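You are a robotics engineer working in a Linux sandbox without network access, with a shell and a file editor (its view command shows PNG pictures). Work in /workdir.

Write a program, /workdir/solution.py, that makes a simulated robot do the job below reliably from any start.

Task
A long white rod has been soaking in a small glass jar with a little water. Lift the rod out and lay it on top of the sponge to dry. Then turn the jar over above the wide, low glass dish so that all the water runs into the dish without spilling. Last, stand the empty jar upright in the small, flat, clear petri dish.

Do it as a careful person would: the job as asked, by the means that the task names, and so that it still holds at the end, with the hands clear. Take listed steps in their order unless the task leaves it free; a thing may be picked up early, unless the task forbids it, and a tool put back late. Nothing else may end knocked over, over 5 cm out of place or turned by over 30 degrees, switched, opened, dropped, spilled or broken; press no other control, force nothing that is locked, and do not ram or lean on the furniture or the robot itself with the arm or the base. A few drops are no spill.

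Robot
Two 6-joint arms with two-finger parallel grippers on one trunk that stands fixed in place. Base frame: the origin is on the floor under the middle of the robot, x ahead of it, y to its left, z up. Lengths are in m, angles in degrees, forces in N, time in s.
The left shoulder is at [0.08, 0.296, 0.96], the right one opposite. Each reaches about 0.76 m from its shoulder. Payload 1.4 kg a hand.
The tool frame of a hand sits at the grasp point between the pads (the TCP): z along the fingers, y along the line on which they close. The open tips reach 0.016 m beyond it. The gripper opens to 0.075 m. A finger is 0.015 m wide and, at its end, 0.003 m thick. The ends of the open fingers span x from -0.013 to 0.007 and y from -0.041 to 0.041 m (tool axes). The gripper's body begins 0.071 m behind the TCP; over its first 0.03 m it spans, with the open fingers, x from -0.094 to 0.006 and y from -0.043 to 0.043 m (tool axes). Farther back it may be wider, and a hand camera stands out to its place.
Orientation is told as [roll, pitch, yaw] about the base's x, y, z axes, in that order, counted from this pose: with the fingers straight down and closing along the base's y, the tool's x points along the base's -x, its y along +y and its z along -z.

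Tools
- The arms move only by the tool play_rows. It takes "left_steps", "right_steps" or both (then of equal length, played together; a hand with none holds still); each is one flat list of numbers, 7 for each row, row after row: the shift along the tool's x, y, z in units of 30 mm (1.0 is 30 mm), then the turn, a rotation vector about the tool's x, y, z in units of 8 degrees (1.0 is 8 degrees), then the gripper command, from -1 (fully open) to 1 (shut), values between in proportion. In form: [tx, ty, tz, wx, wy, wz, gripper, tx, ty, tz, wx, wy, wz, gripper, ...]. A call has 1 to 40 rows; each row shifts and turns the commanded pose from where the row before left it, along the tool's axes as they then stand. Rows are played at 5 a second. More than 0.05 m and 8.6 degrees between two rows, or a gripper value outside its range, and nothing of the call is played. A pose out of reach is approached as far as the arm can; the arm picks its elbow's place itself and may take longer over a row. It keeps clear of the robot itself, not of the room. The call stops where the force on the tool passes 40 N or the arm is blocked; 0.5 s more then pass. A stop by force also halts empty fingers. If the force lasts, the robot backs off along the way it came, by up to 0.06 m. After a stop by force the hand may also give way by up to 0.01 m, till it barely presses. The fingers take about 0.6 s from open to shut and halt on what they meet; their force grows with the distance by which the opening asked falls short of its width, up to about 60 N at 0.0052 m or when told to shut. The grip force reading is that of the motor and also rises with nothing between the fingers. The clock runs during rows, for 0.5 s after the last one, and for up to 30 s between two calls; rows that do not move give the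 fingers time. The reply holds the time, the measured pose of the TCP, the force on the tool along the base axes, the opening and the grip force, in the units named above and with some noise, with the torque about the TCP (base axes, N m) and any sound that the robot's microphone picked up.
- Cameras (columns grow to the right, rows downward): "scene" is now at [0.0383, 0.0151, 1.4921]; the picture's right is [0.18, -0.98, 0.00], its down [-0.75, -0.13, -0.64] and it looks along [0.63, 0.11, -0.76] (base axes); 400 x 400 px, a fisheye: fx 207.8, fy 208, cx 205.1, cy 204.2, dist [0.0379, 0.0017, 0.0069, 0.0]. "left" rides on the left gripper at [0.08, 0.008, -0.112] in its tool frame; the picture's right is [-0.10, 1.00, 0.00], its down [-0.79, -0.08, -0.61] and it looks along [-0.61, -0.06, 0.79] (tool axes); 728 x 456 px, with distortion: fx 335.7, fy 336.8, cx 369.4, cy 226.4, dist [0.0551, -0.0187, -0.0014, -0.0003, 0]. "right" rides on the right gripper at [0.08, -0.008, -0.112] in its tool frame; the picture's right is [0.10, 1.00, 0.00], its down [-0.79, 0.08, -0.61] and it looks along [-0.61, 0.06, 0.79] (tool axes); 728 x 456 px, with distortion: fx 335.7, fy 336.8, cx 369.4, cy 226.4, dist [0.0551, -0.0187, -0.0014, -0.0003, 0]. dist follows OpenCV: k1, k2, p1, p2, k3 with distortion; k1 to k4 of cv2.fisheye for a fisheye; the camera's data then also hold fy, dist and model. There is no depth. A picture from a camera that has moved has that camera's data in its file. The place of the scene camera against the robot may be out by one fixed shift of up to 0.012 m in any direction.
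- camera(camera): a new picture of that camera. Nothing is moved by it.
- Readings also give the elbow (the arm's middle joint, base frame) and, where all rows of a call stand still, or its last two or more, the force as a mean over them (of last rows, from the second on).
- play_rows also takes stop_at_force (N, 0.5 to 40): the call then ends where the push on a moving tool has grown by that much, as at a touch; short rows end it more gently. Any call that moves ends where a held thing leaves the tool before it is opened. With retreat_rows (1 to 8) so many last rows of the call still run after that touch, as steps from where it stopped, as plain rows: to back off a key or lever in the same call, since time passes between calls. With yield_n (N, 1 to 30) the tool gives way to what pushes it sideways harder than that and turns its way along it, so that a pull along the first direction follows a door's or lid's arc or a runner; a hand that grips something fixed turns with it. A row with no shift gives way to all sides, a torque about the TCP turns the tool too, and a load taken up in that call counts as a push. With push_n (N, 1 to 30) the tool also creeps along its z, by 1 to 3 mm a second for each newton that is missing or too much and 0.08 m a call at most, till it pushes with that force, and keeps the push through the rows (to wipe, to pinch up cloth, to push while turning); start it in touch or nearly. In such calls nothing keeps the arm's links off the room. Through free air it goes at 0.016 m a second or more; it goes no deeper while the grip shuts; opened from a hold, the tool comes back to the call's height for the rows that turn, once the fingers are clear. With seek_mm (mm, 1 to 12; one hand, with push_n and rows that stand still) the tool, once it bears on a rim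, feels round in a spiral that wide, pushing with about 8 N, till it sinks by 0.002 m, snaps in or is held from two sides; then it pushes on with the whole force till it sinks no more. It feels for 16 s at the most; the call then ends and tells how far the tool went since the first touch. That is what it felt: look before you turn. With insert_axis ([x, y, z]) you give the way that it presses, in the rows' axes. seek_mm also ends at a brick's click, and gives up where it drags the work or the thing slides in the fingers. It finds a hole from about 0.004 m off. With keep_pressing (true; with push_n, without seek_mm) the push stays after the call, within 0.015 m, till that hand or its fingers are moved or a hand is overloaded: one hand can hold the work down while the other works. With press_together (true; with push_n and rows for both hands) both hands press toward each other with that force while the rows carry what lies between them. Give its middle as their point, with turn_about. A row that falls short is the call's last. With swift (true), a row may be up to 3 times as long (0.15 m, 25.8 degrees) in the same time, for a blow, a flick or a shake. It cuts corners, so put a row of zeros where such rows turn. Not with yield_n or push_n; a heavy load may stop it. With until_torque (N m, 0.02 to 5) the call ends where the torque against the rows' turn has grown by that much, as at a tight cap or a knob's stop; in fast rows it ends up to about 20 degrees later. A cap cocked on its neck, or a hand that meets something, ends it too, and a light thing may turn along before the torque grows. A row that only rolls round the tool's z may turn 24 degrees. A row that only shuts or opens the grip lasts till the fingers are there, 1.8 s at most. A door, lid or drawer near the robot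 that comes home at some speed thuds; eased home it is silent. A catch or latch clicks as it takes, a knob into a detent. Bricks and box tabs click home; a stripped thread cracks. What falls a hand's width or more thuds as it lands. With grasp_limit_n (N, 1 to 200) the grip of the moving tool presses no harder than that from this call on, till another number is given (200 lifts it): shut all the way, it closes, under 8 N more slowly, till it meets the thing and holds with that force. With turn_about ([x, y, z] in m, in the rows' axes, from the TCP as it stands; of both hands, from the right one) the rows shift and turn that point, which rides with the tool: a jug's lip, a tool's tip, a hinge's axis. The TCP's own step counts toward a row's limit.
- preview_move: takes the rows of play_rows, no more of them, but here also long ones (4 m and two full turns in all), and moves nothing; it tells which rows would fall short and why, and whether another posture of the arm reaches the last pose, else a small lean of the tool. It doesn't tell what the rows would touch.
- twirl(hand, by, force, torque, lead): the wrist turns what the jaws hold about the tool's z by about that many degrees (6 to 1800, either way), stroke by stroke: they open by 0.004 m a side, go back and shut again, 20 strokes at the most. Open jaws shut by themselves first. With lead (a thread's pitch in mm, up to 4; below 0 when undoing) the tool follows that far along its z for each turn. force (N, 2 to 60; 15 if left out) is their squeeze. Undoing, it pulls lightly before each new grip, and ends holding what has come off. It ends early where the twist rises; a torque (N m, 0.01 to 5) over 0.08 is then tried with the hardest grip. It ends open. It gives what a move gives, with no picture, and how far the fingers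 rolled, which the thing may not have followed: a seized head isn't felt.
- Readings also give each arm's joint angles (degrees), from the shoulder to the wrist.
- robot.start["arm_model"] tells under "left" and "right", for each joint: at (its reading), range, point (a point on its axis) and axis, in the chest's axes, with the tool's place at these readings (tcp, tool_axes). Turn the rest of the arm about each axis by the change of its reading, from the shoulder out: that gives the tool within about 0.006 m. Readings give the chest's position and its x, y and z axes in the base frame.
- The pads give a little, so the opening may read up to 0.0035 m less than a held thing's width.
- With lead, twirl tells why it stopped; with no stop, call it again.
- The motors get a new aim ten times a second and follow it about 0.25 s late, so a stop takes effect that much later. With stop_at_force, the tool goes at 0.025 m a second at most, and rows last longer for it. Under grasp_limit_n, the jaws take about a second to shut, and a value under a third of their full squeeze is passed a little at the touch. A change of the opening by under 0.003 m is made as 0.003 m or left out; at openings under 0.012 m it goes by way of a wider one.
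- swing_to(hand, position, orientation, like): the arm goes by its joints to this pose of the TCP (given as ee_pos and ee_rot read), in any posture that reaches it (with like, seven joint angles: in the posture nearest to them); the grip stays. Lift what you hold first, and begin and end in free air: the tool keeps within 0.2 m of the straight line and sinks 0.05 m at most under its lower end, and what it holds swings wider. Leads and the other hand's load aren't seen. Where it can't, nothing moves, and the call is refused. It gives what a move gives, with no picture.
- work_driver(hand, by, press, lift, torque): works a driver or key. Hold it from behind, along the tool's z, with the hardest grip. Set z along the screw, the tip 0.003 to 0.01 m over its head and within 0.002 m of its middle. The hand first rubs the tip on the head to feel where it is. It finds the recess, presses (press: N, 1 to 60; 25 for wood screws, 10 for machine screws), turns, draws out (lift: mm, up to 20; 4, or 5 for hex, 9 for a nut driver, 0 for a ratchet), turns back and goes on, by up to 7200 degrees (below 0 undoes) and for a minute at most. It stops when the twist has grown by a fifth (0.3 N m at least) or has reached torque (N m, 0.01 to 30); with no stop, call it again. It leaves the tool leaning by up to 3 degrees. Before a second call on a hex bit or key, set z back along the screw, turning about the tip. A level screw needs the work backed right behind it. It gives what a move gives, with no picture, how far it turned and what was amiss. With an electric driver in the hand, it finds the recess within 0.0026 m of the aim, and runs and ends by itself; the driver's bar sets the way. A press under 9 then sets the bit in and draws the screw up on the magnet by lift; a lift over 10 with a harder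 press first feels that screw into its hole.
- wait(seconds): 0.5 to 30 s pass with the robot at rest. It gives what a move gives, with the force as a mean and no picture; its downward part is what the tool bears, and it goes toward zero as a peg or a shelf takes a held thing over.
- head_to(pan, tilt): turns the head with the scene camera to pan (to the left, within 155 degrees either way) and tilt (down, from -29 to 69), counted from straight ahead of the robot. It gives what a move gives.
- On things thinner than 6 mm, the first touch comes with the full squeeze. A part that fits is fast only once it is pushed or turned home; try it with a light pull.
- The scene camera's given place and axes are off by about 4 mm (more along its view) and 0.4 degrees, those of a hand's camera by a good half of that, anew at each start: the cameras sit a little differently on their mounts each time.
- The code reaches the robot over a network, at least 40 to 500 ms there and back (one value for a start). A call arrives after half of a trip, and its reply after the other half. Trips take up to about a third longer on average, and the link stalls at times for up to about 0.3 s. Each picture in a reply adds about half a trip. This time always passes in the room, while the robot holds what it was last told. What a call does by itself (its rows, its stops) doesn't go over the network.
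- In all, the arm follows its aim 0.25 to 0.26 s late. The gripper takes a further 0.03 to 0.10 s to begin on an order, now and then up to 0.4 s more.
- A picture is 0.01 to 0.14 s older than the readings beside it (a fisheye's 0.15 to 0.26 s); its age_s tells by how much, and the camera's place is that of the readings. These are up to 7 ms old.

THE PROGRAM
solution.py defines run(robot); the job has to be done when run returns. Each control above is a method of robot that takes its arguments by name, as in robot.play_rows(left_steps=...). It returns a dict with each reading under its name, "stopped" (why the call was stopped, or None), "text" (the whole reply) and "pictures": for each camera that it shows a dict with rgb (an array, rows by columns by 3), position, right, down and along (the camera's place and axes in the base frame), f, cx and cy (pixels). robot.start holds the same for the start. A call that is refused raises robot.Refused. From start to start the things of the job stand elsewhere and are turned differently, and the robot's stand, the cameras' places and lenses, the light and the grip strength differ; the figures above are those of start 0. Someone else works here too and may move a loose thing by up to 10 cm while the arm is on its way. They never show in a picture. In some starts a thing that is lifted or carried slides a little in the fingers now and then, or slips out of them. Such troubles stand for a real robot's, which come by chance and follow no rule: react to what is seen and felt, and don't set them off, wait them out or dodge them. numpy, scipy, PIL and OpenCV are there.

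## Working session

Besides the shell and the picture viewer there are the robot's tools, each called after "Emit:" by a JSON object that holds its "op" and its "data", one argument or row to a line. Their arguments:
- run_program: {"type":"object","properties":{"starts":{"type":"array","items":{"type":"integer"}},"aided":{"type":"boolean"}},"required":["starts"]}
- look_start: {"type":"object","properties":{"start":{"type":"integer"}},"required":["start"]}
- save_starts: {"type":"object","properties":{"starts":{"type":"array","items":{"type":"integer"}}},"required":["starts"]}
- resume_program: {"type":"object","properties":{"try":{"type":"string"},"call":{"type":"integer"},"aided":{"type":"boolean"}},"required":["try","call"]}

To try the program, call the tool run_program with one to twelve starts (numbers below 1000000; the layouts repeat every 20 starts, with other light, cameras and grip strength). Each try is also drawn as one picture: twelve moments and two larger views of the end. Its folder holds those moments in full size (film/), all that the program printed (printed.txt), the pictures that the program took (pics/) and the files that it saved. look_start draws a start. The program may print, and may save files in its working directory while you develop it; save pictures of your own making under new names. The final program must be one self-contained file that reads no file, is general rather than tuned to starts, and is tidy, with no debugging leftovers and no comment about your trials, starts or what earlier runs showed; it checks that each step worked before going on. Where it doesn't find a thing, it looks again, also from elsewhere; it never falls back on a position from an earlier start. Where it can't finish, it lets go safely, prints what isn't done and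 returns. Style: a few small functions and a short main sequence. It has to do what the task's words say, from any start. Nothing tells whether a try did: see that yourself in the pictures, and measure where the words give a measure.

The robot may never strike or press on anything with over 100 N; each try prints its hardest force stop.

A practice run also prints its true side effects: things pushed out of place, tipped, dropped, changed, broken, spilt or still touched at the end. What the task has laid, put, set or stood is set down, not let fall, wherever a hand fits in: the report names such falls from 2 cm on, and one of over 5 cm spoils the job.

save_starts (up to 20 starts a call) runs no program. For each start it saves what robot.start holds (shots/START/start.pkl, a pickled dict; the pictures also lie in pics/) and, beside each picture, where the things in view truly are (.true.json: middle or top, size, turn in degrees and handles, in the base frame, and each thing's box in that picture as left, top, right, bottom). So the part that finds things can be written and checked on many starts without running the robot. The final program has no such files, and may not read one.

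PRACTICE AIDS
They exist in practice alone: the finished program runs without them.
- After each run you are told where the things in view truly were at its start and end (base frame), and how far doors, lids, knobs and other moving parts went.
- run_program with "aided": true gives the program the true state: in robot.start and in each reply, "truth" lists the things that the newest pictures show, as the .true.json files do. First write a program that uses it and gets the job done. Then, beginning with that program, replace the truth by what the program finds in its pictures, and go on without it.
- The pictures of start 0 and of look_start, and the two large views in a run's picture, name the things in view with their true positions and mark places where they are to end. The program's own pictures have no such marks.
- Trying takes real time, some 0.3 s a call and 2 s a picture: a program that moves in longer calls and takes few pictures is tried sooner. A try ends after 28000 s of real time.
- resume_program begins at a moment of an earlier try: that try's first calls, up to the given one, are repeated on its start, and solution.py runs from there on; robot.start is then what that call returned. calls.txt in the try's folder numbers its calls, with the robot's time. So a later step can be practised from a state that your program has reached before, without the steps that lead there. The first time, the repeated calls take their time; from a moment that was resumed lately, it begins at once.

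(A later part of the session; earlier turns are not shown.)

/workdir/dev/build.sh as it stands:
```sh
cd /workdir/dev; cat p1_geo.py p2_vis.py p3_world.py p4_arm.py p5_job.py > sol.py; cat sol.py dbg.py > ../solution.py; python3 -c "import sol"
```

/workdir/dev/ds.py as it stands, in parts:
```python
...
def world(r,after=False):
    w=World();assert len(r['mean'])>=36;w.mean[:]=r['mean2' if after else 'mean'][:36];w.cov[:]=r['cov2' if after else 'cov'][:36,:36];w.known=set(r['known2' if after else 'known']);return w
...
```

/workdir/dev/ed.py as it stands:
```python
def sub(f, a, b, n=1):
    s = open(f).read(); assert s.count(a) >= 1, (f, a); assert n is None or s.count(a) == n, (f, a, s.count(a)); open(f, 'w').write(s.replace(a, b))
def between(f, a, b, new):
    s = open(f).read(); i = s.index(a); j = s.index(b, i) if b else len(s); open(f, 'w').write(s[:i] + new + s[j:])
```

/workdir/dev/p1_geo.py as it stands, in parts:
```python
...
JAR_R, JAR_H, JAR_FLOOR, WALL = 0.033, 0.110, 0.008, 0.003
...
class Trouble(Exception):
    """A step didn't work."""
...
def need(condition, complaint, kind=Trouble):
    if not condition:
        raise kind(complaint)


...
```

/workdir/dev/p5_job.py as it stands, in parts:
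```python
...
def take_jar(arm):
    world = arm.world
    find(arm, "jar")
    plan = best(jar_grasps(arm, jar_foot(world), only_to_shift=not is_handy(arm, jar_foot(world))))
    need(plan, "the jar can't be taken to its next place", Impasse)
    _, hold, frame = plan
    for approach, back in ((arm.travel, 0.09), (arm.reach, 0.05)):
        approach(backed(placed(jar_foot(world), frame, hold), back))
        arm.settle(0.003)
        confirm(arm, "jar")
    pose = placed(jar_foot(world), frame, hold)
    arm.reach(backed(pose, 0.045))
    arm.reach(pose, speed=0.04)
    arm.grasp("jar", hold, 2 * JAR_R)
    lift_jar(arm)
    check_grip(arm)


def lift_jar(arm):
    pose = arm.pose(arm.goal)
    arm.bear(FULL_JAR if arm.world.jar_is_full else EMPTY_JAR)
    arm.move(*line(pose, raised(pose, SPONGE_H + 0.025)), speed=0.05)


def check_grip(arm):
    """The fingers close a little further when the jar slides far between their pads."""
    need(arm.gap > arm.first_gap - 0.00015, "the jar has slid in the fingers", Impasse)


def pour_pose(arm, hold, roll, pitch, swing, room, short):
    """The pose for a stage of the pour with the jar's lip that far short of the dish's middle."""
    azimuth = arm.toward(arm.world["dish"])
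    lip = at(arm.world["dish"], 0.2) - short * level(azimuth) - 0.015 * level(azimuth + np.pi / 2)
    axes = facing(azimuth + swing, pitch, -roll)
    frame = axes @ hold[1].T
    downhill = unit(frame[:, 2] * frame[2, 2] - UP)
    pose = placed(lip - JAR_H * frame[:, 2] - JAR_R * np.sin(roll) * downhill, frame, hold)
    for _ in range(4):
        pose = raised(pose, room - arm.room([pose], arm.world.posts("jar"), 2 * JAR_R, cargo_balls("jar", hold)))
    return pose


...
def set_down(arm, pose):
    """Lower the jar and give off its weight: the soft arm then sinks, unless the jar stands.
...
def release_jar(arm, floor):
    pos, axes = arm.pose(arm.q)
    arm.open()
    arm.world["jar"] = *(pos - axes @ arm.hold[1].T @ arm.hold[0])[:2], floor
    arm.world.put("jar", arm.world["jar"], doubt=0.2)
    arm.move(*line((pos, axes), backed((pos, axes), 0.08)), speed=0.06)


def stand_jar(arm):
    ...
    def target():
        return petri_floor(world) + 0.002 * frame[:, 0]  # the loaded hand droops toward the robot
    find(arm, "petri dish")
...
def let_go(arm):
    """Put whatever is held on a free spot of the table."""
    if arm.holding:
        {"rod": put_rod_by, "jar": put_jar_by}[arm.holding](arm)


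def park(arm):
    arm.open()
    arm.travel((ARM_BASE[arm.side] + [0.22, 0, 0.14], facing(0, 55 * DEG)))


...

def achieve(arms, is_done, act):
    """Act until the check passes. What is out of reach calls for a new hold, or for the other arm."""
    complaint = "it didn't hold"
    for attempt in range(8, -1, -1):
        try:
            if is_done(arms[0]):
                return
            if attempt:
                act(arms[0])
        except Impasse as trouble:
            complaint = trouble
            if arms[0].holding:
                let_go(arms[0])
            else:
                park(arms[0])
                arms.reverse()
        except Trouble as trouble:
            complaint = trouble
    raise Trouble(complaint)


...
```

```bash
cd /workdir/dev; cat p1_geo.py p2_vis.py p3_world.py
```

```text
"""Lay the rod on the sponge, empty the jar into the wide dish, stand the jar in the petri dish.

The arm's readings are some degrees off, so every picture is matched against the known
shapes of the things; a Kalman filter learns their places and the arm's error together.
Lengths are in m; angles are in radians unless a name or a docstring says degrees.
"""
import itertools
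from collections import namedtuple
from functools import partial

import cv2
import numpy as np
from scipy.ndimage import map_coordinates
from scipy.optimize import least_squares
from scipy.spatial.transform import Rotation

DEG = np.pi / 180
UP = np.array([0.0, 0.0, 1.0])

TABLE = 0.88
JAR_R, JAR_H, JAR_FLOOR, WALL = 0.033, 0.110, 0.008, 0.003
DISH_R, DISH_H, DISH_FLOOR = 0.100, 0.085, 0.004
PETRI_R, PETRI_H, PETRI_FLOOR = 0.044, 0.014, 0.004
SPONGE_HALF, SPONGE_H, SCOURER = np.array([0.046, 0.031]), 0.032, 0.007
ROD_R, ROD_HALF, ROD_LEAN = 0.004, 0.100, 26 * DEG
FULL_JAR, EMPTY_JAR = 2.3, 1.9  # weights in N

ARM_BASE = {"left": np.array([0.06, 0.3, 0.96]), "right": np.array([0.06, -0.3, 0.96])}
SHOULDER, UPPER_ARM, FOREARM, FOREARM_BEND, WRIST = 0.02, 0.264, 0.2522, 13.76 * DEG, 0.074
WRIST_TO_TCP = np.array([0.044, 0.0, 0.1663])
JOINT_LOW = np.array([-140, -85, 28, -83, -83, -117]) * DEG  # the arm gives way if told to straighten its elbow
JOINT_HIGH = np.array([140, 115, 170, 83, 83, 117]) * DEG
STIFFNESS = np.array([80.0, 75.0, 75.0, 9.5, 9.5, 9.5])
FRICTION = np.array([0.1, 0.7, 0.45, 0.55, 0.25, 0.2]) * DEG
OPEN = 0.075
FINGERS_DOWN = np.diag([-1.0, 1.0, -1.0])


class Trouble(Exception):
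    """A step didn't work."""


class Impasse(Trouble):
    """A step can't be done by this arm or with this hold."""


def need(condition, complaint, kind=Trouble):
    if not condition:
        raise kind(complaint)


# ---------------------------------------------------------------- geometry
# A pose is the place and the axes of the TCP; a hold is such a pose in a held thing's own frame.

def vec(*parts):
    """Stack broadcastable components along a new last axis."""
    return np.stack(np.broadcast_arrays(*parts), -1)


def unit(v):
    return v / (np.linalg.norm(v, axis=-1, keepdims=True) + 1e-12)


def level(azimuth):
    return vec(np.cos(azimuth), np.sin(azimuth), 0.0)


def bearing(v):
    return np.arctan2(v[..., 1], v[..., 0])


def at(xy, height=0.0):
    """The point at that height above a place on the table."""
    return vec(xy[..., 0], xy[..., 1], TABLE + height)


def turn(rotvec):
    return Rotation.from_rotvec(rotvec).as_matrix()


def facing(azimuth, pitch, roll=0.0):
    """Tool axes with the fingers toward azimuth, pitched down from level, then rolled."""
    return Rotation.from_euler("ZYZ", vec(azimuth, pitch + np.pi / 2, roll)).as_matrix()


def placed(point, frame, hold):
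    """The pose for a hold on a thing that is at that point with those axes."""
    return point + frame @ hold[0], frame @ hold[1]


def raised(pose, height):
    return pose[0] + height * UP, pose[1]


def backed(pose, distance):
    return pose[0] - distance * pose[1][:, 2], pose[1]


def nudged(pose, errors):
    """The pose shifted by the first three errors and turned by the last three."""
    return pose[0] + errors[..., :3], turn(errors[..., 3:]) @ pose[1]


def line(start, end, count=4):
    """Poses along the straight way from one pose to another."""
    twist = Rotation.from_matrix(end[1] @ start[1].T).as_rotvec()
    return [(start[0] + t * (end[0] - start[0]), turn(t * twist) @ start[1]) for t in np.linspace(0, 1, count + 1)[1:]]


def arm_points(side, q):
    """Shoulder, elbow, wrist hinge and wrist centre for joint angles q."""
    out = level(q[..., 0])
    fore = q[..., 1] + q[..., 2] - np.pi / 2
    points = [ARM_BASE[side] + SHOULDER * out]
    for length, pitch in ((UPPER_ARM, q[..., 1] - np.pi / 2), (FOREARM, fore - FOREARM_BEND),
                          (WRIST, fore + q[..., 3])):
        points.append(points[-1] + length * (np.cos(pitch)[..., None] * out - np.sin(pitch)[..., None] * UP))
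    return points


def tool_pose(side, q):
    """Place and axes of the TCP for joint angles q."""
    axes = facing(q[..., 0], q[..., 1:4].sum(-1) - np.pi / 2)
    axes = axes @ Rotation.from_euler("XZ", vec(-q[..., 4], q[..., 5])).as_matrix()
    return arm_points(side, q)[-1] + axes @ WRIST_TO_TCP, axes


def joints(side, pos, axes):
    """Joint angles for a pose of the TCP; the arm is stretched where the pose is too far."""
    wrist = pos - axes @ WRIST_TO_TCP - ARM_BASE[side]
    azimuth, fingers = bearing(wrist), axes[:, 2]
    out, across = level(azimuth), level(azimuth + np.pi / 2)
    pitch = np.arctan2(-fingers[2], fingers @ out)
    ahead, above = wrist @ out - SHOULDER - WRIST * np.cos(pitch), wrist[2] + WRIST * np.sin(pitch)
    span = np.hypot(ahead, above)
    inner = [np.arccos(np.clip((a * a + span * span - b * b) / (2 * a * span), -1, 1))
             for a, b in ((UPPER_ARM, FOREARM), (FOREARM, UPPER_ARM))]
    shoulder = np.pi / 2 - np.arctan2(above, ahead) - inner[0]
    elbow = inner[0] + inner[1] + FOREARM_BEND
    unrolled = facing(azimuth, pitch)[:, 0]
    roll = np.arctan2(axes[:, 0] @ np.cross(fingers, unrolled), axes[:, 0] @ unrolled)
    return np.array([azimuth, shoulder, elbow, pitch + np.pi / 2 - shoulder - elbow,
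                     np.arcsin(np.clip(fingers @ across, -1, 1)), roll])


def within_limits(q):
    """Joint angles that the arm can take; it falls short of too far a pose without sinking."""
    lack = np.maximum(JOINT_LOW[2] - q[..., 2:3], 0)
    return np.clip(q + lack * [0, -0.5, 1, -0.5, 0, 0], JOINT_LOW, JOINT_HIGH)


# ---------------------------------------------------------------- outlines
# An outline function maps many guesses of a thing's place (one a row) and the eye to curves.
# Each curve runs so that its darker side, or the rod, is on its left, and names its kind of edge.

SHADE, GREEN, TINT, LINE, FAT_LINE, EITHER, WHITE = range(7)


def arc(centre, radius, start, end, count):
    angles = np.linspace(start, end, count, axis=-1)
    return centre[:, None] + radius * level(angles)


def stroke(start, end, count):
    return np.linspace(start, end, count, axis=1)


def flanks(foot, eye, radius, low, high):
    """Both sides of an upright cylinder between two heights."""
    near = bearing(eye - foot)
    half = np.arccos(radius / np.maximum(np.linalg.norm((eye - foot)[:, :2], axis=1), 1.01 * radius))
    right, left = foot + radius * level(near + half), foot + radius * level(near - half)
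    return [(stroke(right + low * UP, right + high * UP, 15), SHADE),
            (stroke(left + high * UP, left + low * UP, 15), SHADE)]


def glass_outline(foot, eye, radius, height, floor, kind):
    """Both sides of an upright glass, the front of its floor and both halves of its rim."""
    top, near = foot + height * UP, bearing(eye - foot)
    return flanks(foot, eye, radius, 0.012, 0.96 * height) + [
        (arc(foot + floor * UP, radius - WALL, near - 1.1, near + 1.1, 13), kind),
        (arc(top, radius - 0.001, near + 2.0, near + 2 * np.pi - 2.0, 11), kind),
        (arc(top, radius - WALL, near + 1.0, near - 1.0, 13), kind)]


def jar_outline(place, eye):
    return glass_outline(at(place, place[:, 2]), eye, JAR_R, JAR_H, JAR_FLOOR, SHADE)


def held_jar_outline(height, place, eye):
    """The jar below fingers that hold it at that height; from so near, its wall and floor have two edges each."""
    near, span = bearing(eye - at(place)), (max(height - 0.062, 0.012), height - 0.004)
    return (flanks(at(place), eye, JAR_R, *span) + flanks(at(place), eye, JAR_R - WALL, *span)
            + [(arc(at(place, z), JAR_R - WALL, near - 1.1, near + 1.1, 13), SHADE) for z in (0.0, JAR_FLOOR)])


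def dish_outline(place, eye):
    return glass_outline(at(place), eye, DISH_R, DISH_H, DISH_FLOOR, TINT)


def petri_outline(place, eye):
    start = np.zeros(len(place))
    return [(arc(at(place, PETRI_H), PETRI_R - 0.0008, start, start + 2 * np.pi, 49), LINE)]


def sponge_outline(place, eye):
    """The green layer: its upper edge on the far sides, its lower edge on the near ones."""
    curves = []
    for quarter in range(4):
        out, along = (level(place[:, 2] + k * np.pi / 2) for k in (quarter, quarter + 1))
        middle = at(place, SPONGE_H) + SPONGE_HALF[quarter % 2] * out
        middle[:, 2] -= SCOURER * (((eye - middle) * out).sum(-1) > 0)
        half = (SPONGE_HALF[1 - quarter % 2] - 0.008) * along
        curves.append((stroke(middle - half, middle + half, 11), GREEN))
    return curves


def rod_axis(name, place):
    """The rod's middle and its direction (upward, if it leans) from its entry in the World."""
    if name == "rod on table":
        return at(place, ROD_R), level(place[..., 2])
    if name == "rod on sponge":
        return at(place[..., :2] + place[..., 2:4], SPONGE_H + ROD_R), level(place[..., 4])
    out, lean = level(place[..., 2]), place[..., 3:]
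    along = np.sin(lean) * out + np.cos(lean) * UP
    on_rim = at(place, JAR_H) + (JAR_R - WALL - ROD_R / np.cos(lean)) * out
    return on_rim + (ROD_HALF - (JAR_H - JAR_FLOOR - 0.002) / np.cos(lean)) * along, along


def rod_outline(name, place, eye):
    """The rod's flanks and free ends; in the jar, its end tells a lean toward the eye from one away."""
    middle, along = rod_axis(name, place)
    flank, half = ROD_R * unit(np.cross(along, eye - middle)), ROD_HALF * along
    ends = [1] if name == "rod in jar" else [1, -1]
    start, end = middle - (0.5 if name == "rod in jar" else 0.96) * half, middle + 0.96 * half
    return [(stroke(start + flank, end + flank, 18), EITHER), (stroke(end - flank, start - flank, 18), EITHER)] + [
        (stroke(middle + k * (half + flank / 2), middle + k * (half - flank / 2), 8 // len(ends)), EITHER) for k in ends]


# ---------------------------------------------------------------- pictures

class View:
    """A picture, prepared for matching outlines against it.

    carrier maps rows of six errors to the true poses of the head or the hand that took it."""

    def __init__(self, name, picture, carrier):
        self.name, self.lens, self.carrier = name, picture, carrier
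        self.eye, self.axes = np.array(picture["position"]), np.array([picture[k] for k in ("right", "down", "along")]).T
        pos, axes = carrier(np.zeros(6))
        self.mount = (self.eye - pos) @ axes, axes.T @ self.axes
        rgb = cv2.GaussianBlur(picture["rgb"].astype(np.float32), (0, 0), 0.8) + 10
        rgb /= np.percentile(rgb, 90, axis=(0, 1)).astype(np.float32)
        shade, square = np.log(rgb.mean(2)), np.ones((3, 3), np.uint8)
        solid = np.uint8((shade < -1.0) | (rgb.min(2) < 0.75 * rgb.max(2)))
        clear, white = (np.where(spread(solid, square), np.nan, 1.0) for spread in (cv2.dilate, cv2.erode))
        fine, blue = (layer - cv2.GaussianBlur(layer, (0, 0), 6) for layer in (shade, np.log(rgb[..., 2])))
        self.layers = {SHADE: clear * fine / 0.016, TINT: clear * blue / 0.012,
                       GREEN: -np.clip(np.log(rgb[..., 1] / rgb[..., 0]), -0.1, 0.25) / 0.1,
                       LINE: clear * shade / 0.015, FAT_LINE: clear * cv2.erode(shade, square, iterations=3) / 0.03,
                       EITHER: shade / 0.05, WHITE: white * shade / 0.05}

    def pixels(self, points):
        """Pixels of points given in the camera's own axes."""
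        x, y, z = np.moveaxis(points, -1, 0)
        k = self.lens["dist"]
        if self.lens["model"] == "fisheye":
            r = np.hypot(x, y) + 1e-9
            angle = np.arctan2(r, z)
            scale = angle * np.polyval([k[3], k[2], k[1], k[0], 1], angle ** 2) / r
            u, v = x * scale, y * scale
        else:
            x, y = x / np.maximum(z, 1e-3), y / np.maximum(z, 1e-3)
            r2 = np.minimum(x * x + y * y, 2.5)
            scale = np.polyval([k[4], k[1], k[0], 1], r2) + 2 * (k[2] * y + k[3] * x) * (r2 < 2.5)
            u, v = x * scale + k[3] * r2, y * scale + k[2] * r2
        return vec(self.lens["f"] * u + self.lens["cx"], self.lens["fy"] * v + self.lens["cy"])

    def hide(self, centres, radii):
        """Leave out what lies behind these balls."""
        points = (centres - self.eye) @ self.axes
        for (u, v), radius in zip(self.pixels(points), self.lens["f"] * radii / np.linalg.norm(points, axis=1)):
            for layer in self.layers.values():
                cv2.circle(layer, (int(u), int(v)), int(radius), np.nan, -1)

    def trace(self, outline, guesses):
        """Pixels, normals toward the brighter side and kinds along an outline, for rows of
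        guesses that hold the six errors of the camera's carrier and then the thing's place."""
        eye, axes = placed(*self.carrier(guesses[:, :6]), self.mount)
        spots, normals, kinds = [], [], []
        for points, kind in outline(guesses[:, 6:], eye):
            uv = self.pixels((points - eye[:, None]) @ axes)
            step = np.gradient(uv, axis=1)
            spots.append(uv)
            normals.append(unit(vec(-step[..., 1], step[..., 0])))
            kinds += [kind] * uv.shape[1]
        return np.concatenate(spots, 1), np.concatenate(normals, 1), np.array(kinds)

    def contrast(self, spots, normals, kinds, reach):
        """How strongly the picture shows the expected edge at each spot; nan outside it."""
        out = np.empty(spots.shape[:-1])
        for kind in set(kinds):
            def sample(layer, shift):
                uv = spots[:, kinds == kind] + shift * normals[:, kinds == kind]
                return map_coordinates(self.layers[layer], [uv[..., 1], uv[..., 0]], order=1, cval=np.nan)
            if kind == LINE:
                layer, step = (FAT_LINE, 2.5 * reach) if reach > 2 else (LINE, reach)
                edge = np.minimum(sample(layer, step), sample(layer, -step)) - sample(layer, 0)
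            elif kind == EITHER:
                edge = abs(sample(EITHER, reach) - sample(WHITE, -reach))
            else:
                edge = sample(kind, reach) - sample(kind, -reach)
            out[:, kinds == kind] = edge
        return out

    def share(self, outline, guess):
        """How much of an outline lies in the picture."""
        spots = self.trace(outline, guess[None])[0][0]
        return ((spots > 0) & (spots < self.lens["rgb"].shape[1::-1])).all(1).mean()

    def match(self, outline, guesses, reach, shown):
        """From -1 to 1: how well the picture bears out each guess, of which that share must be in view."""
        scores = []
        for part in np.array_split(guesses, len(guesses) // 2000 + 1):
            spots, normals, kinds = self.trace(outline, part)
            across = self.contrast(spots, normals, kinds, reach)
            along = np.nan_to_num(self.contrast(spots, normals[..., ::-1] * [-1, 1], kinds, reach))
            fit = across * abs(across) / (across ** 2 + np.where(kinds == LINE, 0, 4) * along ** 2 + 0.5)
            scores.append(np.nansum(fit, 1) / np.maximum(np.isfinite(fit).sum(1), shown * len(kinds)))
        return np.concatenate(scores)


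def search(view, outline, mean, cov, spread=0.0, count=2000, shown=0.85):
    """The best of many random guesses, bred over some rounds, and how well it matches."""
    random = np.random.default_rng(0)
    spread = np.r_[np.zeros(6), spread + 0 * mean[6:]]
    weight = np.linalg.inv(cov + np.diag(spread ** 2))
    guesses = random.multivariate_normal(mean, cov, count) + random.uniform(-1, 1, (count, len(mean))) * spread
    jitter = 0.3 * cov + np.diag(spread ** 2) * 8 / count ** (2 / max(np.count_nonzero(spread), 2))
    for keep, reach in ((60, 3.0), (20, 2.5), (8, 2.0), (4, 1.5), (1, 1.5)):
        surprise = np.einsum("ij,jk,ik->i", guesses - mean, weight, guesses - mean)
        scores = view.match(outline, guesses, reach, shown) - 0.003 * surprise
        best = guesses[np.argsort(-scores)[:keep]]
        offspring = np.repeat(best, 1500 // keep, 0)
        guesses = np.vstack([best, offspring + random.multivariate_normal(0 * mean, jitter, len(offspring))])
        jitter = jitter * 0.4
    return best[0], scores.max()


def refine(view, outline, guess, mean, cov):
    """Fit an outline to the nearest edges, held by a prior; the fit and its covariance."""
    root = np.linalg.cholesky(cov)
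    z = np.linalg.solve(root, guess - mean)
    for window in (4.0, 3.0, 2.0):
        spots, normals, kinds = view.trace(outline, (mean + root @ z)[None])
        shifts = np.arange(-window, window + 0.1, 0.25)
        line = spots + shifts[:, None, None] * normals
        contrast = np.nan_to_num(view.contrast(line, np.broadcast_to(normals, line.shape), kinds, 1.2))
        peak = (contrast * np.exp(-0.5 * (shifts[:, None] / window) ** 2)).argmax(0)
        edges = spots[0] + shifts[peak, None] * normals[0]
        trust = np.tanh(np.maximum(contrast.max(0), 0) / 2) * (abs(shifts[peak]) < window)

        def misfit(z):
            gaps = ((view.trace(outline, (mean + root @ z)[None])[0][0] - edges) * normals[0]).sum(-1)
            return np.r_[trust * gaps / (1 + (gaps / window * 3) ** 2) ** 0.35, z]
        fit = least_squares(misfit, z, diff_step=1e-4, max_nfev=8)
        z = fit.x
    return mean + root @ z, root @ np.linalg.inv(fit.jac.T @ fit.jac) @ root.T


# ---------------------------------------------------------------- what is known

SLOTS = {"scene": range(0, 6), "left": range(6, 12), "right": range(12, 18),
         "sponge": [18, 19, 20], "rod on sponge": [18, 19, 21, 22, 23],  # x, y, then azimuth or offset and azimuth
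         "jar": [24, 25, 26], "rod in jar": [24, 25, 27, 28],  # x, y, then height or azimuth and lean
         "dish": [29, 30], "petri dish": [31, 32], "rod on table": [33, 34, 35]}
ROD_PLACES = ("rod in jar", "rod on sponge", "rod on table")
# A match is enough if there is no better one round about; a convincing one counts by itself.
# spread is how far to search round the believed place, doubt how well such a search tells the place.
Thing = namedtuple("Thing", "outline enough convincing spread doubt")
THINGS = {"sponge": Thing(sponge_outline, 0.45, 0.52, [0.12, 0.12, 1.6], [0.02, 0.02, 0.2]),
          "dish": Thing(dish_outline, 0.5, 0.6, [0.12, 0.12], [0.02, 0.02]),
          "jar": Thing(jar_outline, 0.33, 0.5, [0.12, 0.12, 0], [0.02, 0.02, 0]),
          "petri dish": Thing(petri_outline, 0.25, 0.32, [0.12, 0.12], [0.02, 0.02])}
THINGS.update({name: Thing(partial(rod_outline, name), *rest) for name, *rest in [
    ("rod in jar", 0.45, 0.63, [0, 0, 3.2, 0], [0, 0, 0.3, 0.02]),
    ("rod on sponge", 0.55, 0.66, [0, 0, 0.03, 0.03, 1.6], [0, 0, 0.01, 0.01, 0.1]),
    ("rod on table", 0.55, 0.7, [0.12, 0.12, 1.6], [0.02, 0.02, 0.2])]})
WORKPLACE, WORKPLACE_HALF = np.array([0.6, 0.0]), np.array([0.25, 0.42])


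class World:
    """Kalman filter over the errors of the head and the arms, and the places of the things."""

    def __init__(self):
        self.mean, self.cov = np.zeros(36), np.eye(36) * 1e-6
        self.set("scene", 0, np.diag([0.008] * 3 + [0.4 * DEG] * 3) ** 2)
        for side in ARM_BASE:
            self.set(side, np.radians([0, 0.8, -0.2, 1.5, 0, 0]), np.diag(np.radians([0.6, 0.6, 0.6, 2.7, 1.8, 2.4])) ** 2)
        self["rod in jar"] = 0, 0, 0, ROD_LEAN
        self.known, self.jar_is_full, self.early_landings = set(), True, 0

    def __getitem__(self, name):
        return self.mean[SLOTS[name]]

    def __setitem__(self, name, value):
        self.mean[SLOTS[name]] = value

    def set(self, name, value, cov):
        """Start afresh on those parts of an entry for which cov gives a spread."""
        fresh = np.diag(cov) > 0
        slots = np.array(SLOTS[name])[fresh]
        self.mean[slots] = np.broadcast_to(value, fresh.shape)[fresh]
        self.cov[slots], self.cov[:, slots] = 0, 0
        self.cov[np.ix_(slots, slots)] = cov[np.ix_(fresh, fresh)]

    def put(self, name, place, doubt=1.0):
        """Take a thing to be about there."""
        self.set(name, place, np.diag(doubt * np.array(THINGS[name].doubt)) ** 2)
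        self.known.add(name)

    def loosen(self, name, sigma):
        self.cov[SLOTS[name], SLOTS[name]] += np.square(sigma)

    def is_near(self, name, place, doubt=0.5):
        return name in self.known and (abs(self[name] - place) < doubt * np.maximum(THINGS[name].doubt, 0.02)).all()

    def belief(self, view, name):
        slots = [*SLOTS[view.name], *SLOTS[name]]
        return slots, self.mean[slots], self.cov[np.ix_(slots, slots)]

    def learn(self, view, name, guess):
        slots, mean, cov = self.belief(view, name)
        fit, fit_cov = refine(view, THINGS[name].outline, guess, mean, cov)
        gain = self.cov[:, slots] @ np.linalg.inv(cov)
        self.mean += gain @ (fit - mean)
        self.cov += gain @ (fit_cov - cov) @ gain.T

    def is_in_view(self, view, name):
        return view.share(THINGS[name].outline, self.belief(view, name)[1]) > 0.35

    def locate(self, view, name, roam=False, shown=0.7):
        """Whether a picture shows a thing where it was believed to be. With roam it is also sought round
        that place, or all over if it has none. The head's coarse pictures only count for things that moved."""
        thing, coarse = THINGS[name], view.name == "scene"
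        _, mean, cov = self.belief(view, name)
        guess, score = search(view, thing.outline, mean, cov, shown=shown) if name in self.known else (mean, -1)
        if roam:
            spread, count = thing.spread, 10000
            if name not in self.known and name not in ROD_PLACES:
                mean[6:8], spread, count = WORKPLACE, [*WORKPLACE_HALF, *spread[2:]], 40000
            elsewhere, better = search(view, thing.outline, mean, cov, spread, count)
            if better > max(score + 0.06, thing.convincing):
                agrees = self.is_near(name, elsewhere[6:], 1.25 if coarse else 0.5)
                if not (coarse and agrees):
                    self.put(name, elsewhere[6:])
                    self.learn(view, name, elsewhere)
                    self.loosen(name, 0.3 * coarse * np.array(thing.doubt))
                return agrees
        is_there = score >= (thing.enough if roam else thing.convincing)
        if is_there and not coarse:
            self.learn(view, name, guess)
        return is_there

    def posts(self, *but):
        """The known things, but for these, and the table as upright cylinders (x, y, radius, height)."""
        sizes = {"jar": (JAR_R, JAR_H), "dish": (DISH_R + 0.005, DISH_H), "petri dish": (PETRI_R, PETRI_H),
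                 "sponge": (0.052, SPONGE_H)}
        posts = [(0, 0, 9, 0)]
        for name in self.known.difference(but):
            if name in ROD_PLACES:
                posts += rod_posts(*rod_axis(name, self[name]))
            else:
                posts.append((*self[name][:2], *sizes[name]))
        return posts


def rod_posts(middle, along):
    return [(x, y, 0.01, z - TABLE + ROD_R) for x, y, z in middle + np.linspace(-0.95, 0.95, 11)[:, None] * ROD_HALF * along]
```

```bash
cd /workdir/dev; cat v.sh; sh v.sh 040_start26 60 140 "zzzz" | cut -c1-200 | head -120
```

```text
# usage: v.sh run from to [pattern of loc lines to keep]
awk -v a=$2 -v b=$3 '{n=0; for(i=1;i<=3;i++) if($i ~ /^[0-9]+$/){n=$i;break}; if(n>=a && n<=b) print}' /workdir/runs/$1/dbg.txt | awk -v p="${4:-NOTHING}" '!/^  loc/ || $0 ~ p' | sed 's/put_jar_in_petri_dish/PUT/; s/jar_is_in_petri_dish/IS_IN/; s/  */ /g' | cut -c1-140
== 60 151.6 empty_jar>take_jar>lift_jar
 ! 61 stopped in row 13 (right hand): the held thing left the tool; the commanded pose is now the measured one
TROUBLE 62 the right arm stopped: the jar slipped out
== 63 158.9 empty_jar>take_jar>find>spot
== 67 165.4 empty_jar>take_jar>find>spot><genexpr>
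== 70 173.1 empty_jar>take_jar
 settle 70 0 left [ 0.2 -1.4 0.3] q [19. 21. 89. 13. 1. 2.]
 settle 72 1 left [-0.2 0.2 0.6] q [20. 29. 83. 11. 2. 2.]
 settle 73 0 left [-0.2 0.2 0.6] q [20. 29. 83. 11. 2. 2.]
 settle 75 0 left [-1.1 -0.1 -0.5] q [20. 30. 82. 12. 2. 2.]
 settle 76 0 left [-0.3 -0.9 1.8] q [20. 40. 72. 11. 2. 2.]
 ~ 77 rod jar [0.64, -0.091, 0.935] tilt 0
== 78 198.9 empty_jar>take_jar>lift_jar
 ~ 79 rod jar [0.638, -0.092, 0.992] tilt 1
TROUBLE 79 the jar has slid in the fingers
== 80 204.7 let_go>put_jar_by>hover
 ~ 80 rod jar [0.638, -0.092, 1.009] tilt 1
 settle 80 0 left [-0.7 -0.1 0.6] q [20. 40. 53. 29. 2. 2.]
 gauge 81 [0.74] None hold [ 6. 1.9 62.6] pitch 38.3 roll 0.5 jar at [ 0.639 -0.096 1.013] tilt 1.6
== 82 208.3 let_go>put_jar_by>set_down>set_down>lower>lower
 ~ 82 rod jar [0.641, -0.089, 1.003] tilt 1
 ~ 83 rod jar [0.64, -0.089, 0.984] tilt 2
 ~ 84 rod jar [0.638, -0.089, 0.976] tilt 2
 ~ 85 rod jar [0.639, -0.088, 0.97] tilt 2
 ~ 86 rod jar [0.639, -0.088, 0.959] tilt 2
 ~ 87 rod jar [0.639, -0.088, 0.954] tilt 2
 ~ 88 rod jar [0.639, -0.088, 0.947] tilt 2
 ~ 89 rod jar [0.638, -0.089, 0.936] tilt 2
 ~ 90 rod jar [0.641, -0.088, 0.935] tilt 1
 ~ 91 rod jar [0.643, -0.087, 0.935] tilt 0
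 lower 81 0.0 [[0, -1, 2], [0, 0, -9], [-1, 0, -9], [0, 1, -7], [0, 0, -10], [0, 1, -8], [0, 0, -7], [0, 1, -10], [3, 1, -3], [4, 1, 4]]
== 92 233.2 let_go>put_jar_by>set_down>set_down
 stands 93 2.3
== 94 238.1 let_go>put_jar_by>release_jar
== 96 243.2 empty_jar>take_jar>find>spot><genexpr>
== 99 246.4 empty_jar>take_jar
 settle 99 0 left [-0.7 0.8 0.2] q [20. 22. 88. 14. 1. 2.]
 settle 101 0 left [-1.2 0. -0.3] q [20. 30. 81. 12. 1. 2.]
 settle 101 0 left [-1.2 0. -0.3] q [20. 30. 81. 12. 1. 2.]
 settle 103 0 left [-0.7 -0. 0.6] q [20. 31. 80. 12. 1. 2.]
 settle 104 0 left [-0.5 0.6 1. ] q [20. 41. 71. 12. 1. 2.]
== 106 269.0 empty_jar>take_jar>lift_jar
 ~ 107 rod jar [0.634, -0.09, 0.952] tilt 3
TROUBLE 107 the jar has slid in the fingers
== 108 274.9 let_go>put_jar_by>hover
 ~ 108 rod jar [0.624, -0.092, 0.935] tilt 0
 ! 108 stopped in row 6 (right hand): the held thing left the tool; the commanded pose is now the measured one
TROUBLE 109 the right arm stopped: the jar slipped out
== 110 277.9 park
```

```bash
cd /workdir/dev; cat gp.py; python3 gp.py 2>&1 | tail -70 | cut -c1-170
```

```text
import sys
from ds import *
for d in sys.argv[1:]:
    out='';
    for r in records(d,True):
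        for side in ('left','right'):
            if 'take_jar' in r['stack'] and ('grasp' in r['stack'] or r['holds'][side][0]=='jar') and r['name']=='play_rows' and side+'_steps' in str(r['reply'].get('text','')+side+'_steps') and r['gap'][side]<.07:
                rp=r['reply'];out+=(' |' if 'grasp' in r['stack'] else '')+' %.1f/%.0f/%.1f'%(r['gap'][side]*1e3,rp[side+'_finger_force'],rp[side+'_contact_force'][2])
    print(d[8:].replace('_start','.'),out)
```

```bash
cd /workdir/dev; python3 gp.py ../runs/037* ../runs/038* ../runs/039* ../runs/040* 2>&1 | tail -70 | cut -c1-250
```

```text
037.17  | 65.0/51/0.5 65.0/51/-2.7 65.0/51/-3.6
037.2  | 62.4/56/-2.0 62.4/56/-1.5 62.4/56/-3.0 | 62.4/56/-0.8 62.4/56/-0.2 62.4/56/-3.7
037.22  | 62.4/56/-0.2 62.4/55/-4.3 62.4/56/-1.8 | 62.4/55/0.1 62.4/56/-2.4 62.4/56/-2.1
037.23  | 65.1/56/0.4 65.1/56/-1.3 65.1/56/-3.4 | 62.5/56/0.7 62.5/56/-0.2 62.5/56/-3.9
037.26  | 63.5/58/0.4 63.5/58/-1.7 0.0/43/-0.7 | 65.0/58/1.1 65.0/58/-0.7 65.0/58/-0.3
037.3  | 65.1/56/-0.6 65.1/56/-0.2 65.1/56/-3.6 | 62.6/56/-1.0 62.6/56/-2.9 62.6/56/-0.5
038.0  | 62.6/60/0.5 62.6/60/-1.6 62.6/60/-5.2
038.1  | 62.6/59/0.4 62.6/58/-0.1 62.6/59/-2.6
038.2  | 62.4/56/0.3 62.4/56/-1.6 62.4/56/-4.2 | 63.7/56/0.6 63.7/56/-1.5 63.7/56/-3.1
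038.22  | 62.4/56/0.3 62.4/56/-0.1 62.4/56/-3.8
038.4  | 62.4/54/-0.5 62.4/54/-0.9 62.4/54/-2.8
038.5  | 62.6/51/0.0 62.6/51/-2.9 62.6/51/-3.6
038.6  | 63.4/58/1.2 63.4/58/-1.5 63.4/58/-4.1
038.7  | 62.4/55/2.5 62.4/55/0.1 62.4/55/-2.3
039.10  | 65.3/50/0.2 65.3/50/-0.4 65.3/50/-1.1
039.11  | 62.5/54/0.6 62.5/54/0.2 62.3/54/-1.5
039.12  | 62.5/50/0.1 62.5/50/-2.5 62.5/50/-2.2
039.13  | 62.9/53/-0.3 62.9/53/-2.4 62.9/53/-3.9
039.14  | 62.5/53/-0.5 62.5/53/-4.5 62.2/53/-0.6
039.15  | 63.1/58/0.9 63.1/58/-1.0 63.1/58/-0.4
039.16  | 63.6/54/1.5 63.6/55/-1.6 63.6/55/-0.8
039.18  | 62.5/51/0.7 62.5/51/0.3 62.5/50/-2.9
039.19  | 62.6/53/0.2 62.6/53/-1.4 62.6/53/-5.9
039.22  | 62.4/56/1.3 62.4/57/-3.6 62.4/56/-4.9 | 64.7/56/0.9 64.7/56/-1.3 64.7/56/-2.8
039.8  | 63.2/50/0.0 63.2/50/-2.8 63.2/50/-0.1
039.9  | 63.0/51/1.5 63.0/51/-1.2 63.0/51/-1.8
040.11  | 62.5/54/0.5 62.5/54/-3.4 0.0/42/2.4 | 62.7/54/0.1 62.7/54/-2.4 62.7/54/-2.0 | 62.5/54/0.5 62.5/54/0.3 62.5/54/-5.1 | 62.5/54/1.9 62.5/54/-0.3 62.5/54/-3.4 | 62.5/54/-2.2 62.5/54/-0.6 62.5/54/-0.9
040.12  | 62.5/50/1.1 62.5/50/-0.1 62.5/50/-1.9
040.14  | 62.5/53/-0.8 62.5/53/-3.9 62.5/54/-3.4 | 62.5/53/1.0 62.5/52/-2.8 62.5/53/-3.0
040.18  | 62.5/51/1.0 62.5/50/-0.9 62.5/51/-2.6 | 63.3/51/-0.2 63.3/51/-0.3 63.3/51/-3.3
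040.22  | 62.4/56/0.2 62.4/56/-0.2 62.4/56/-1.6 | 65.0/55/0.5 65.0/56/-1.1 0.0/43/-1.7 | 64.4/56/-0.4 64.4/56/-2.5 64.4/56/-2.2
040.26  | 63.1/58/-0.9 63.1/58/-1.3 0.0/39/0.0 | 64.6/58/-0.8 64.6/58/-2.5 62.7/58/-4.7 | 62.7/58/-0.7 62.7/58/0.0 62.3/58/-1.0
```

```bash
cd /workdir/dev; cp -r /workdir/dev /tmp/dev_bak3 2>/dev/null; python3 - <<'E'
from ed import *
f='p5_job.py'
sub(f,'''    lift_jar(arm)
    check_grip(arm)


def lift_jar''','''    lift_jar(arm)
    if has_slid(arm):
        set_down(arm, pose)
        release_jar(arm, world["jar"][2])
        raise Trouble("the jar has slid in the fingers")


def lift_jar''')
between(f,'def check_grip','def pour_pose','''def has_slid(arm):
    """The fingers close a little further when the jar slides far between their pads."""
    return arm.gap < min(arm.first_gap, 2 * JAR_R - PADS_GIVE) - 0.00015


def check_grip(arm):
    need(not has_slid(arm), "the jar has slid in the fingers", Impasse)


''')
between(f,'def achieve','STEPS =','''def start_afresh(arms):
    """Put down what is held, to take it anew; with nothing held, leave the work to the other arm."""
    if arms[0].holding:
        let_go(arms[0])
    else:
        park(arms[0])
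        arms.reverse()


def achieve(arms, is_done, act):
    """Act until the check passes."""
    complaint = None
    for attempts_left in range(14, -1, -1):
        try:
            if isinstance(complaint, Impasse):
                start_afresh(arms)
            if is_done(arms[0]):
                return
            if attempts_left:
                act(arms[0])
            complaint = "it didn't hold"
        except Trouble as trouble:
            complaint = trouble
    raise Trouble(complaint)


''')
sub(f,'0.002 * frame[:, 0]','0.003 * frame[:, 0]')
sub('p1_geo.py','OPEN = 0.075\n','OPEN, PADS_GIVE = 0.075, 0.0035\n')
E
sh build.sh; cat le.py; python3 le.py ../runs/038* ../runs/039* ../runs/040* 2>&1 | tail -40 | cut -c1-200
```

```text
"""landing errors: (true jar - believed jar) - (true petri - believed petri), radial/tangential; z; nominal hold vs gauged hold"""
import sys
from ds import *
np.set_printoptions(precision=0,suppress=True,linewidth=170)
for d in sys.argv[1:]:
    row='';h0=None;prev=None;sd=None
    for r in records(d,True):
        for side in ('left','right'):
            h=r['holds'][side]
            if h[0]!='jar': continue
            if 'take_jar' in r['stack']: h0=h[1];row=''
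            if 'stand_jar' not in r['stack'] or 'jar' not in r['T'] or 'find' in r['stack']: continue
            def err(w,hold):
                pos,axes=carrier(r,side)(w[side]);fr=axes@hold[1].T;c=pos-fr@hold[0]+.055*fr[:,2]
                e=np.array(r['T']['jar']['centre'])-c;e[:2]-=np.array(r['T']['petri dish']['centre'][:2])-w['petri dish']
                return (e@turn(bearing(c-ARM_BASE[side])*UP)*1000).round().astype(int),c
            if r['name']=='camera' and 'survey' in r['stack']: row+=' c%s>%s'%(err(world(r),h0)[0],err(world(r,True),h0)[0][:2])
            if r['name']=='camera' and 'gauge_jar' in r['stack']: row+=' g%s>%s'%(err(world(r),h0)[0],err(world(r),r['holds2'][side][1])[0])
            if 'set_down' in r['stack'] and 'bear' in r['stack']: sd=' hc %.0f T%s true %.0f'%((err(world(r),h0)[1][2]-.939)*1000,r['T']['jar']['tilt'],(r['T']['jar']['centre'][2]-.939)*1000)
    print(d[8:].replace('_start','.'),re.sub(' +',' ',row).replace('[ ','['),sd,flush=True)
038.0  c[0 -3 0]>[0 -1] g[0 -1 1]>[-3 -1 1]  hc -1 T0 true 0
038.1  c[0 1 -4]>[-1 3] g[-1 3 -2]>[-1 1 -1]  hc 1 T0 true 0
038.2  c[-2 -5 -4]>[-2 -5] g[-2 -5 -4]>[-2 -3 -4]  hc 5 T1 true 0
038.22  None
038.4  c[-2 2 -7]>[-3 3] g[-3 3 -5]>[-2 1 0]  hc 4 T1 true 0
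038.5  c[0 0 -4]>[0 0] g[-1 0 -4]>[-1 -1 1]  hc 3 T0 true 0
038.6  c[-2 -1 -3]>[-2 -2] g[-2 -2 0]>[-2 0 9]  hc 0 T2 true 1
038.7  c[-3 -1 -2]>[-4 0] g[-4 0 -2]>[-3 -2 2]  hc 2 T2 true 1
039.10  c[1 -1 -5]>[1 -1] g[0 0 -4]>[1 0 -2]  hc 4 T1 true 0
039.11  c[-12 -1 -46]>[-12 -2] g[-12 -2 -44]>[-12 -2 -41] c[-43 -1 -45]>[-43 -1] g[-43 -1 -45]>[-43 -1 7]  hc 55 T0 true 10
039.12  c[-7 -4 -1]>[-7 -4] g[-6 -3 -2]>[-8 -2 2]  hc 9 T2 true 9
039.13  c[1 -4 -3]>[0 -3] g[0 -3 -3]>[-1 -2 -1]  hc 1 T1 true 0
039.14  c[-17 -1 -53]>[-17 -1] g[-17 -1 -53]>[-15 0 -50] c[-45 3 -55]>[-45 3] g[-45 3 -55]>[-42 3 5]  hc 64 T0 true 10
039.15  c[-2 -3 1]>[-2 -2] g[-2 -2 3]>[-3 -1 9]  hc -4 T0 true 0
039.16  c[0 -1 -2]>[-1 -1] g[-1 -1 0]>[-2 0 1]  hc -0 T0 true 0
039.18  c[-3 -6 -18]>[-4 -4] g[-4 -4 -16]>[-2 -2 -11] c[-9 -1 -23]>[-8 -1] g[-8 -1 -22]>[-5 0 -4]  hc 19 T1 true 1
039.19  c[0 1 -2]>[0 2] g[0 2 1]>[-2 -1 0]  hc -1 T1 true 0
039.22  c[-2 -3 -2]>[-2 -3] g[-2 -3 -2]>[-1 -3 -2]  hc 2 T0 true 0
039.8  c[0 -1 1]>[0 -1] g[0 -1 0]>[-1 0 4]  hc 1 T2 true 1
039.9  c[-3 2 -3]>[-2 1] g[-2 1 -1]>[-4 1 2]  hc 2 T1 true 0
040.11  g[-1 -3 -2]>[-2 -2 -2] c[-2 -3 -1]>[-3 -3]  hc -1 T1 true 0
040.12  g[-3 -5 -4]>[-4 -3 -4] c[-6 -4 -4]>[-6 -4]  hc 3 T1 true 0
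040.14  g[-2 -1 -7]>[-2 -1 -7] c[-4 -2 -6]>[-4 -1]  hc 3 T1 true 1
040.18  g[-3 -5 4]>[0 -3 4] c[-5 -4 4]>[-5 -3]  hc -5 T1 true 1
040.22  g[-6 3 -5]>[-5 2 -5] c[-6 2 -4]>[-7 2]  hc -4 T1 true 1
040.26  None
```

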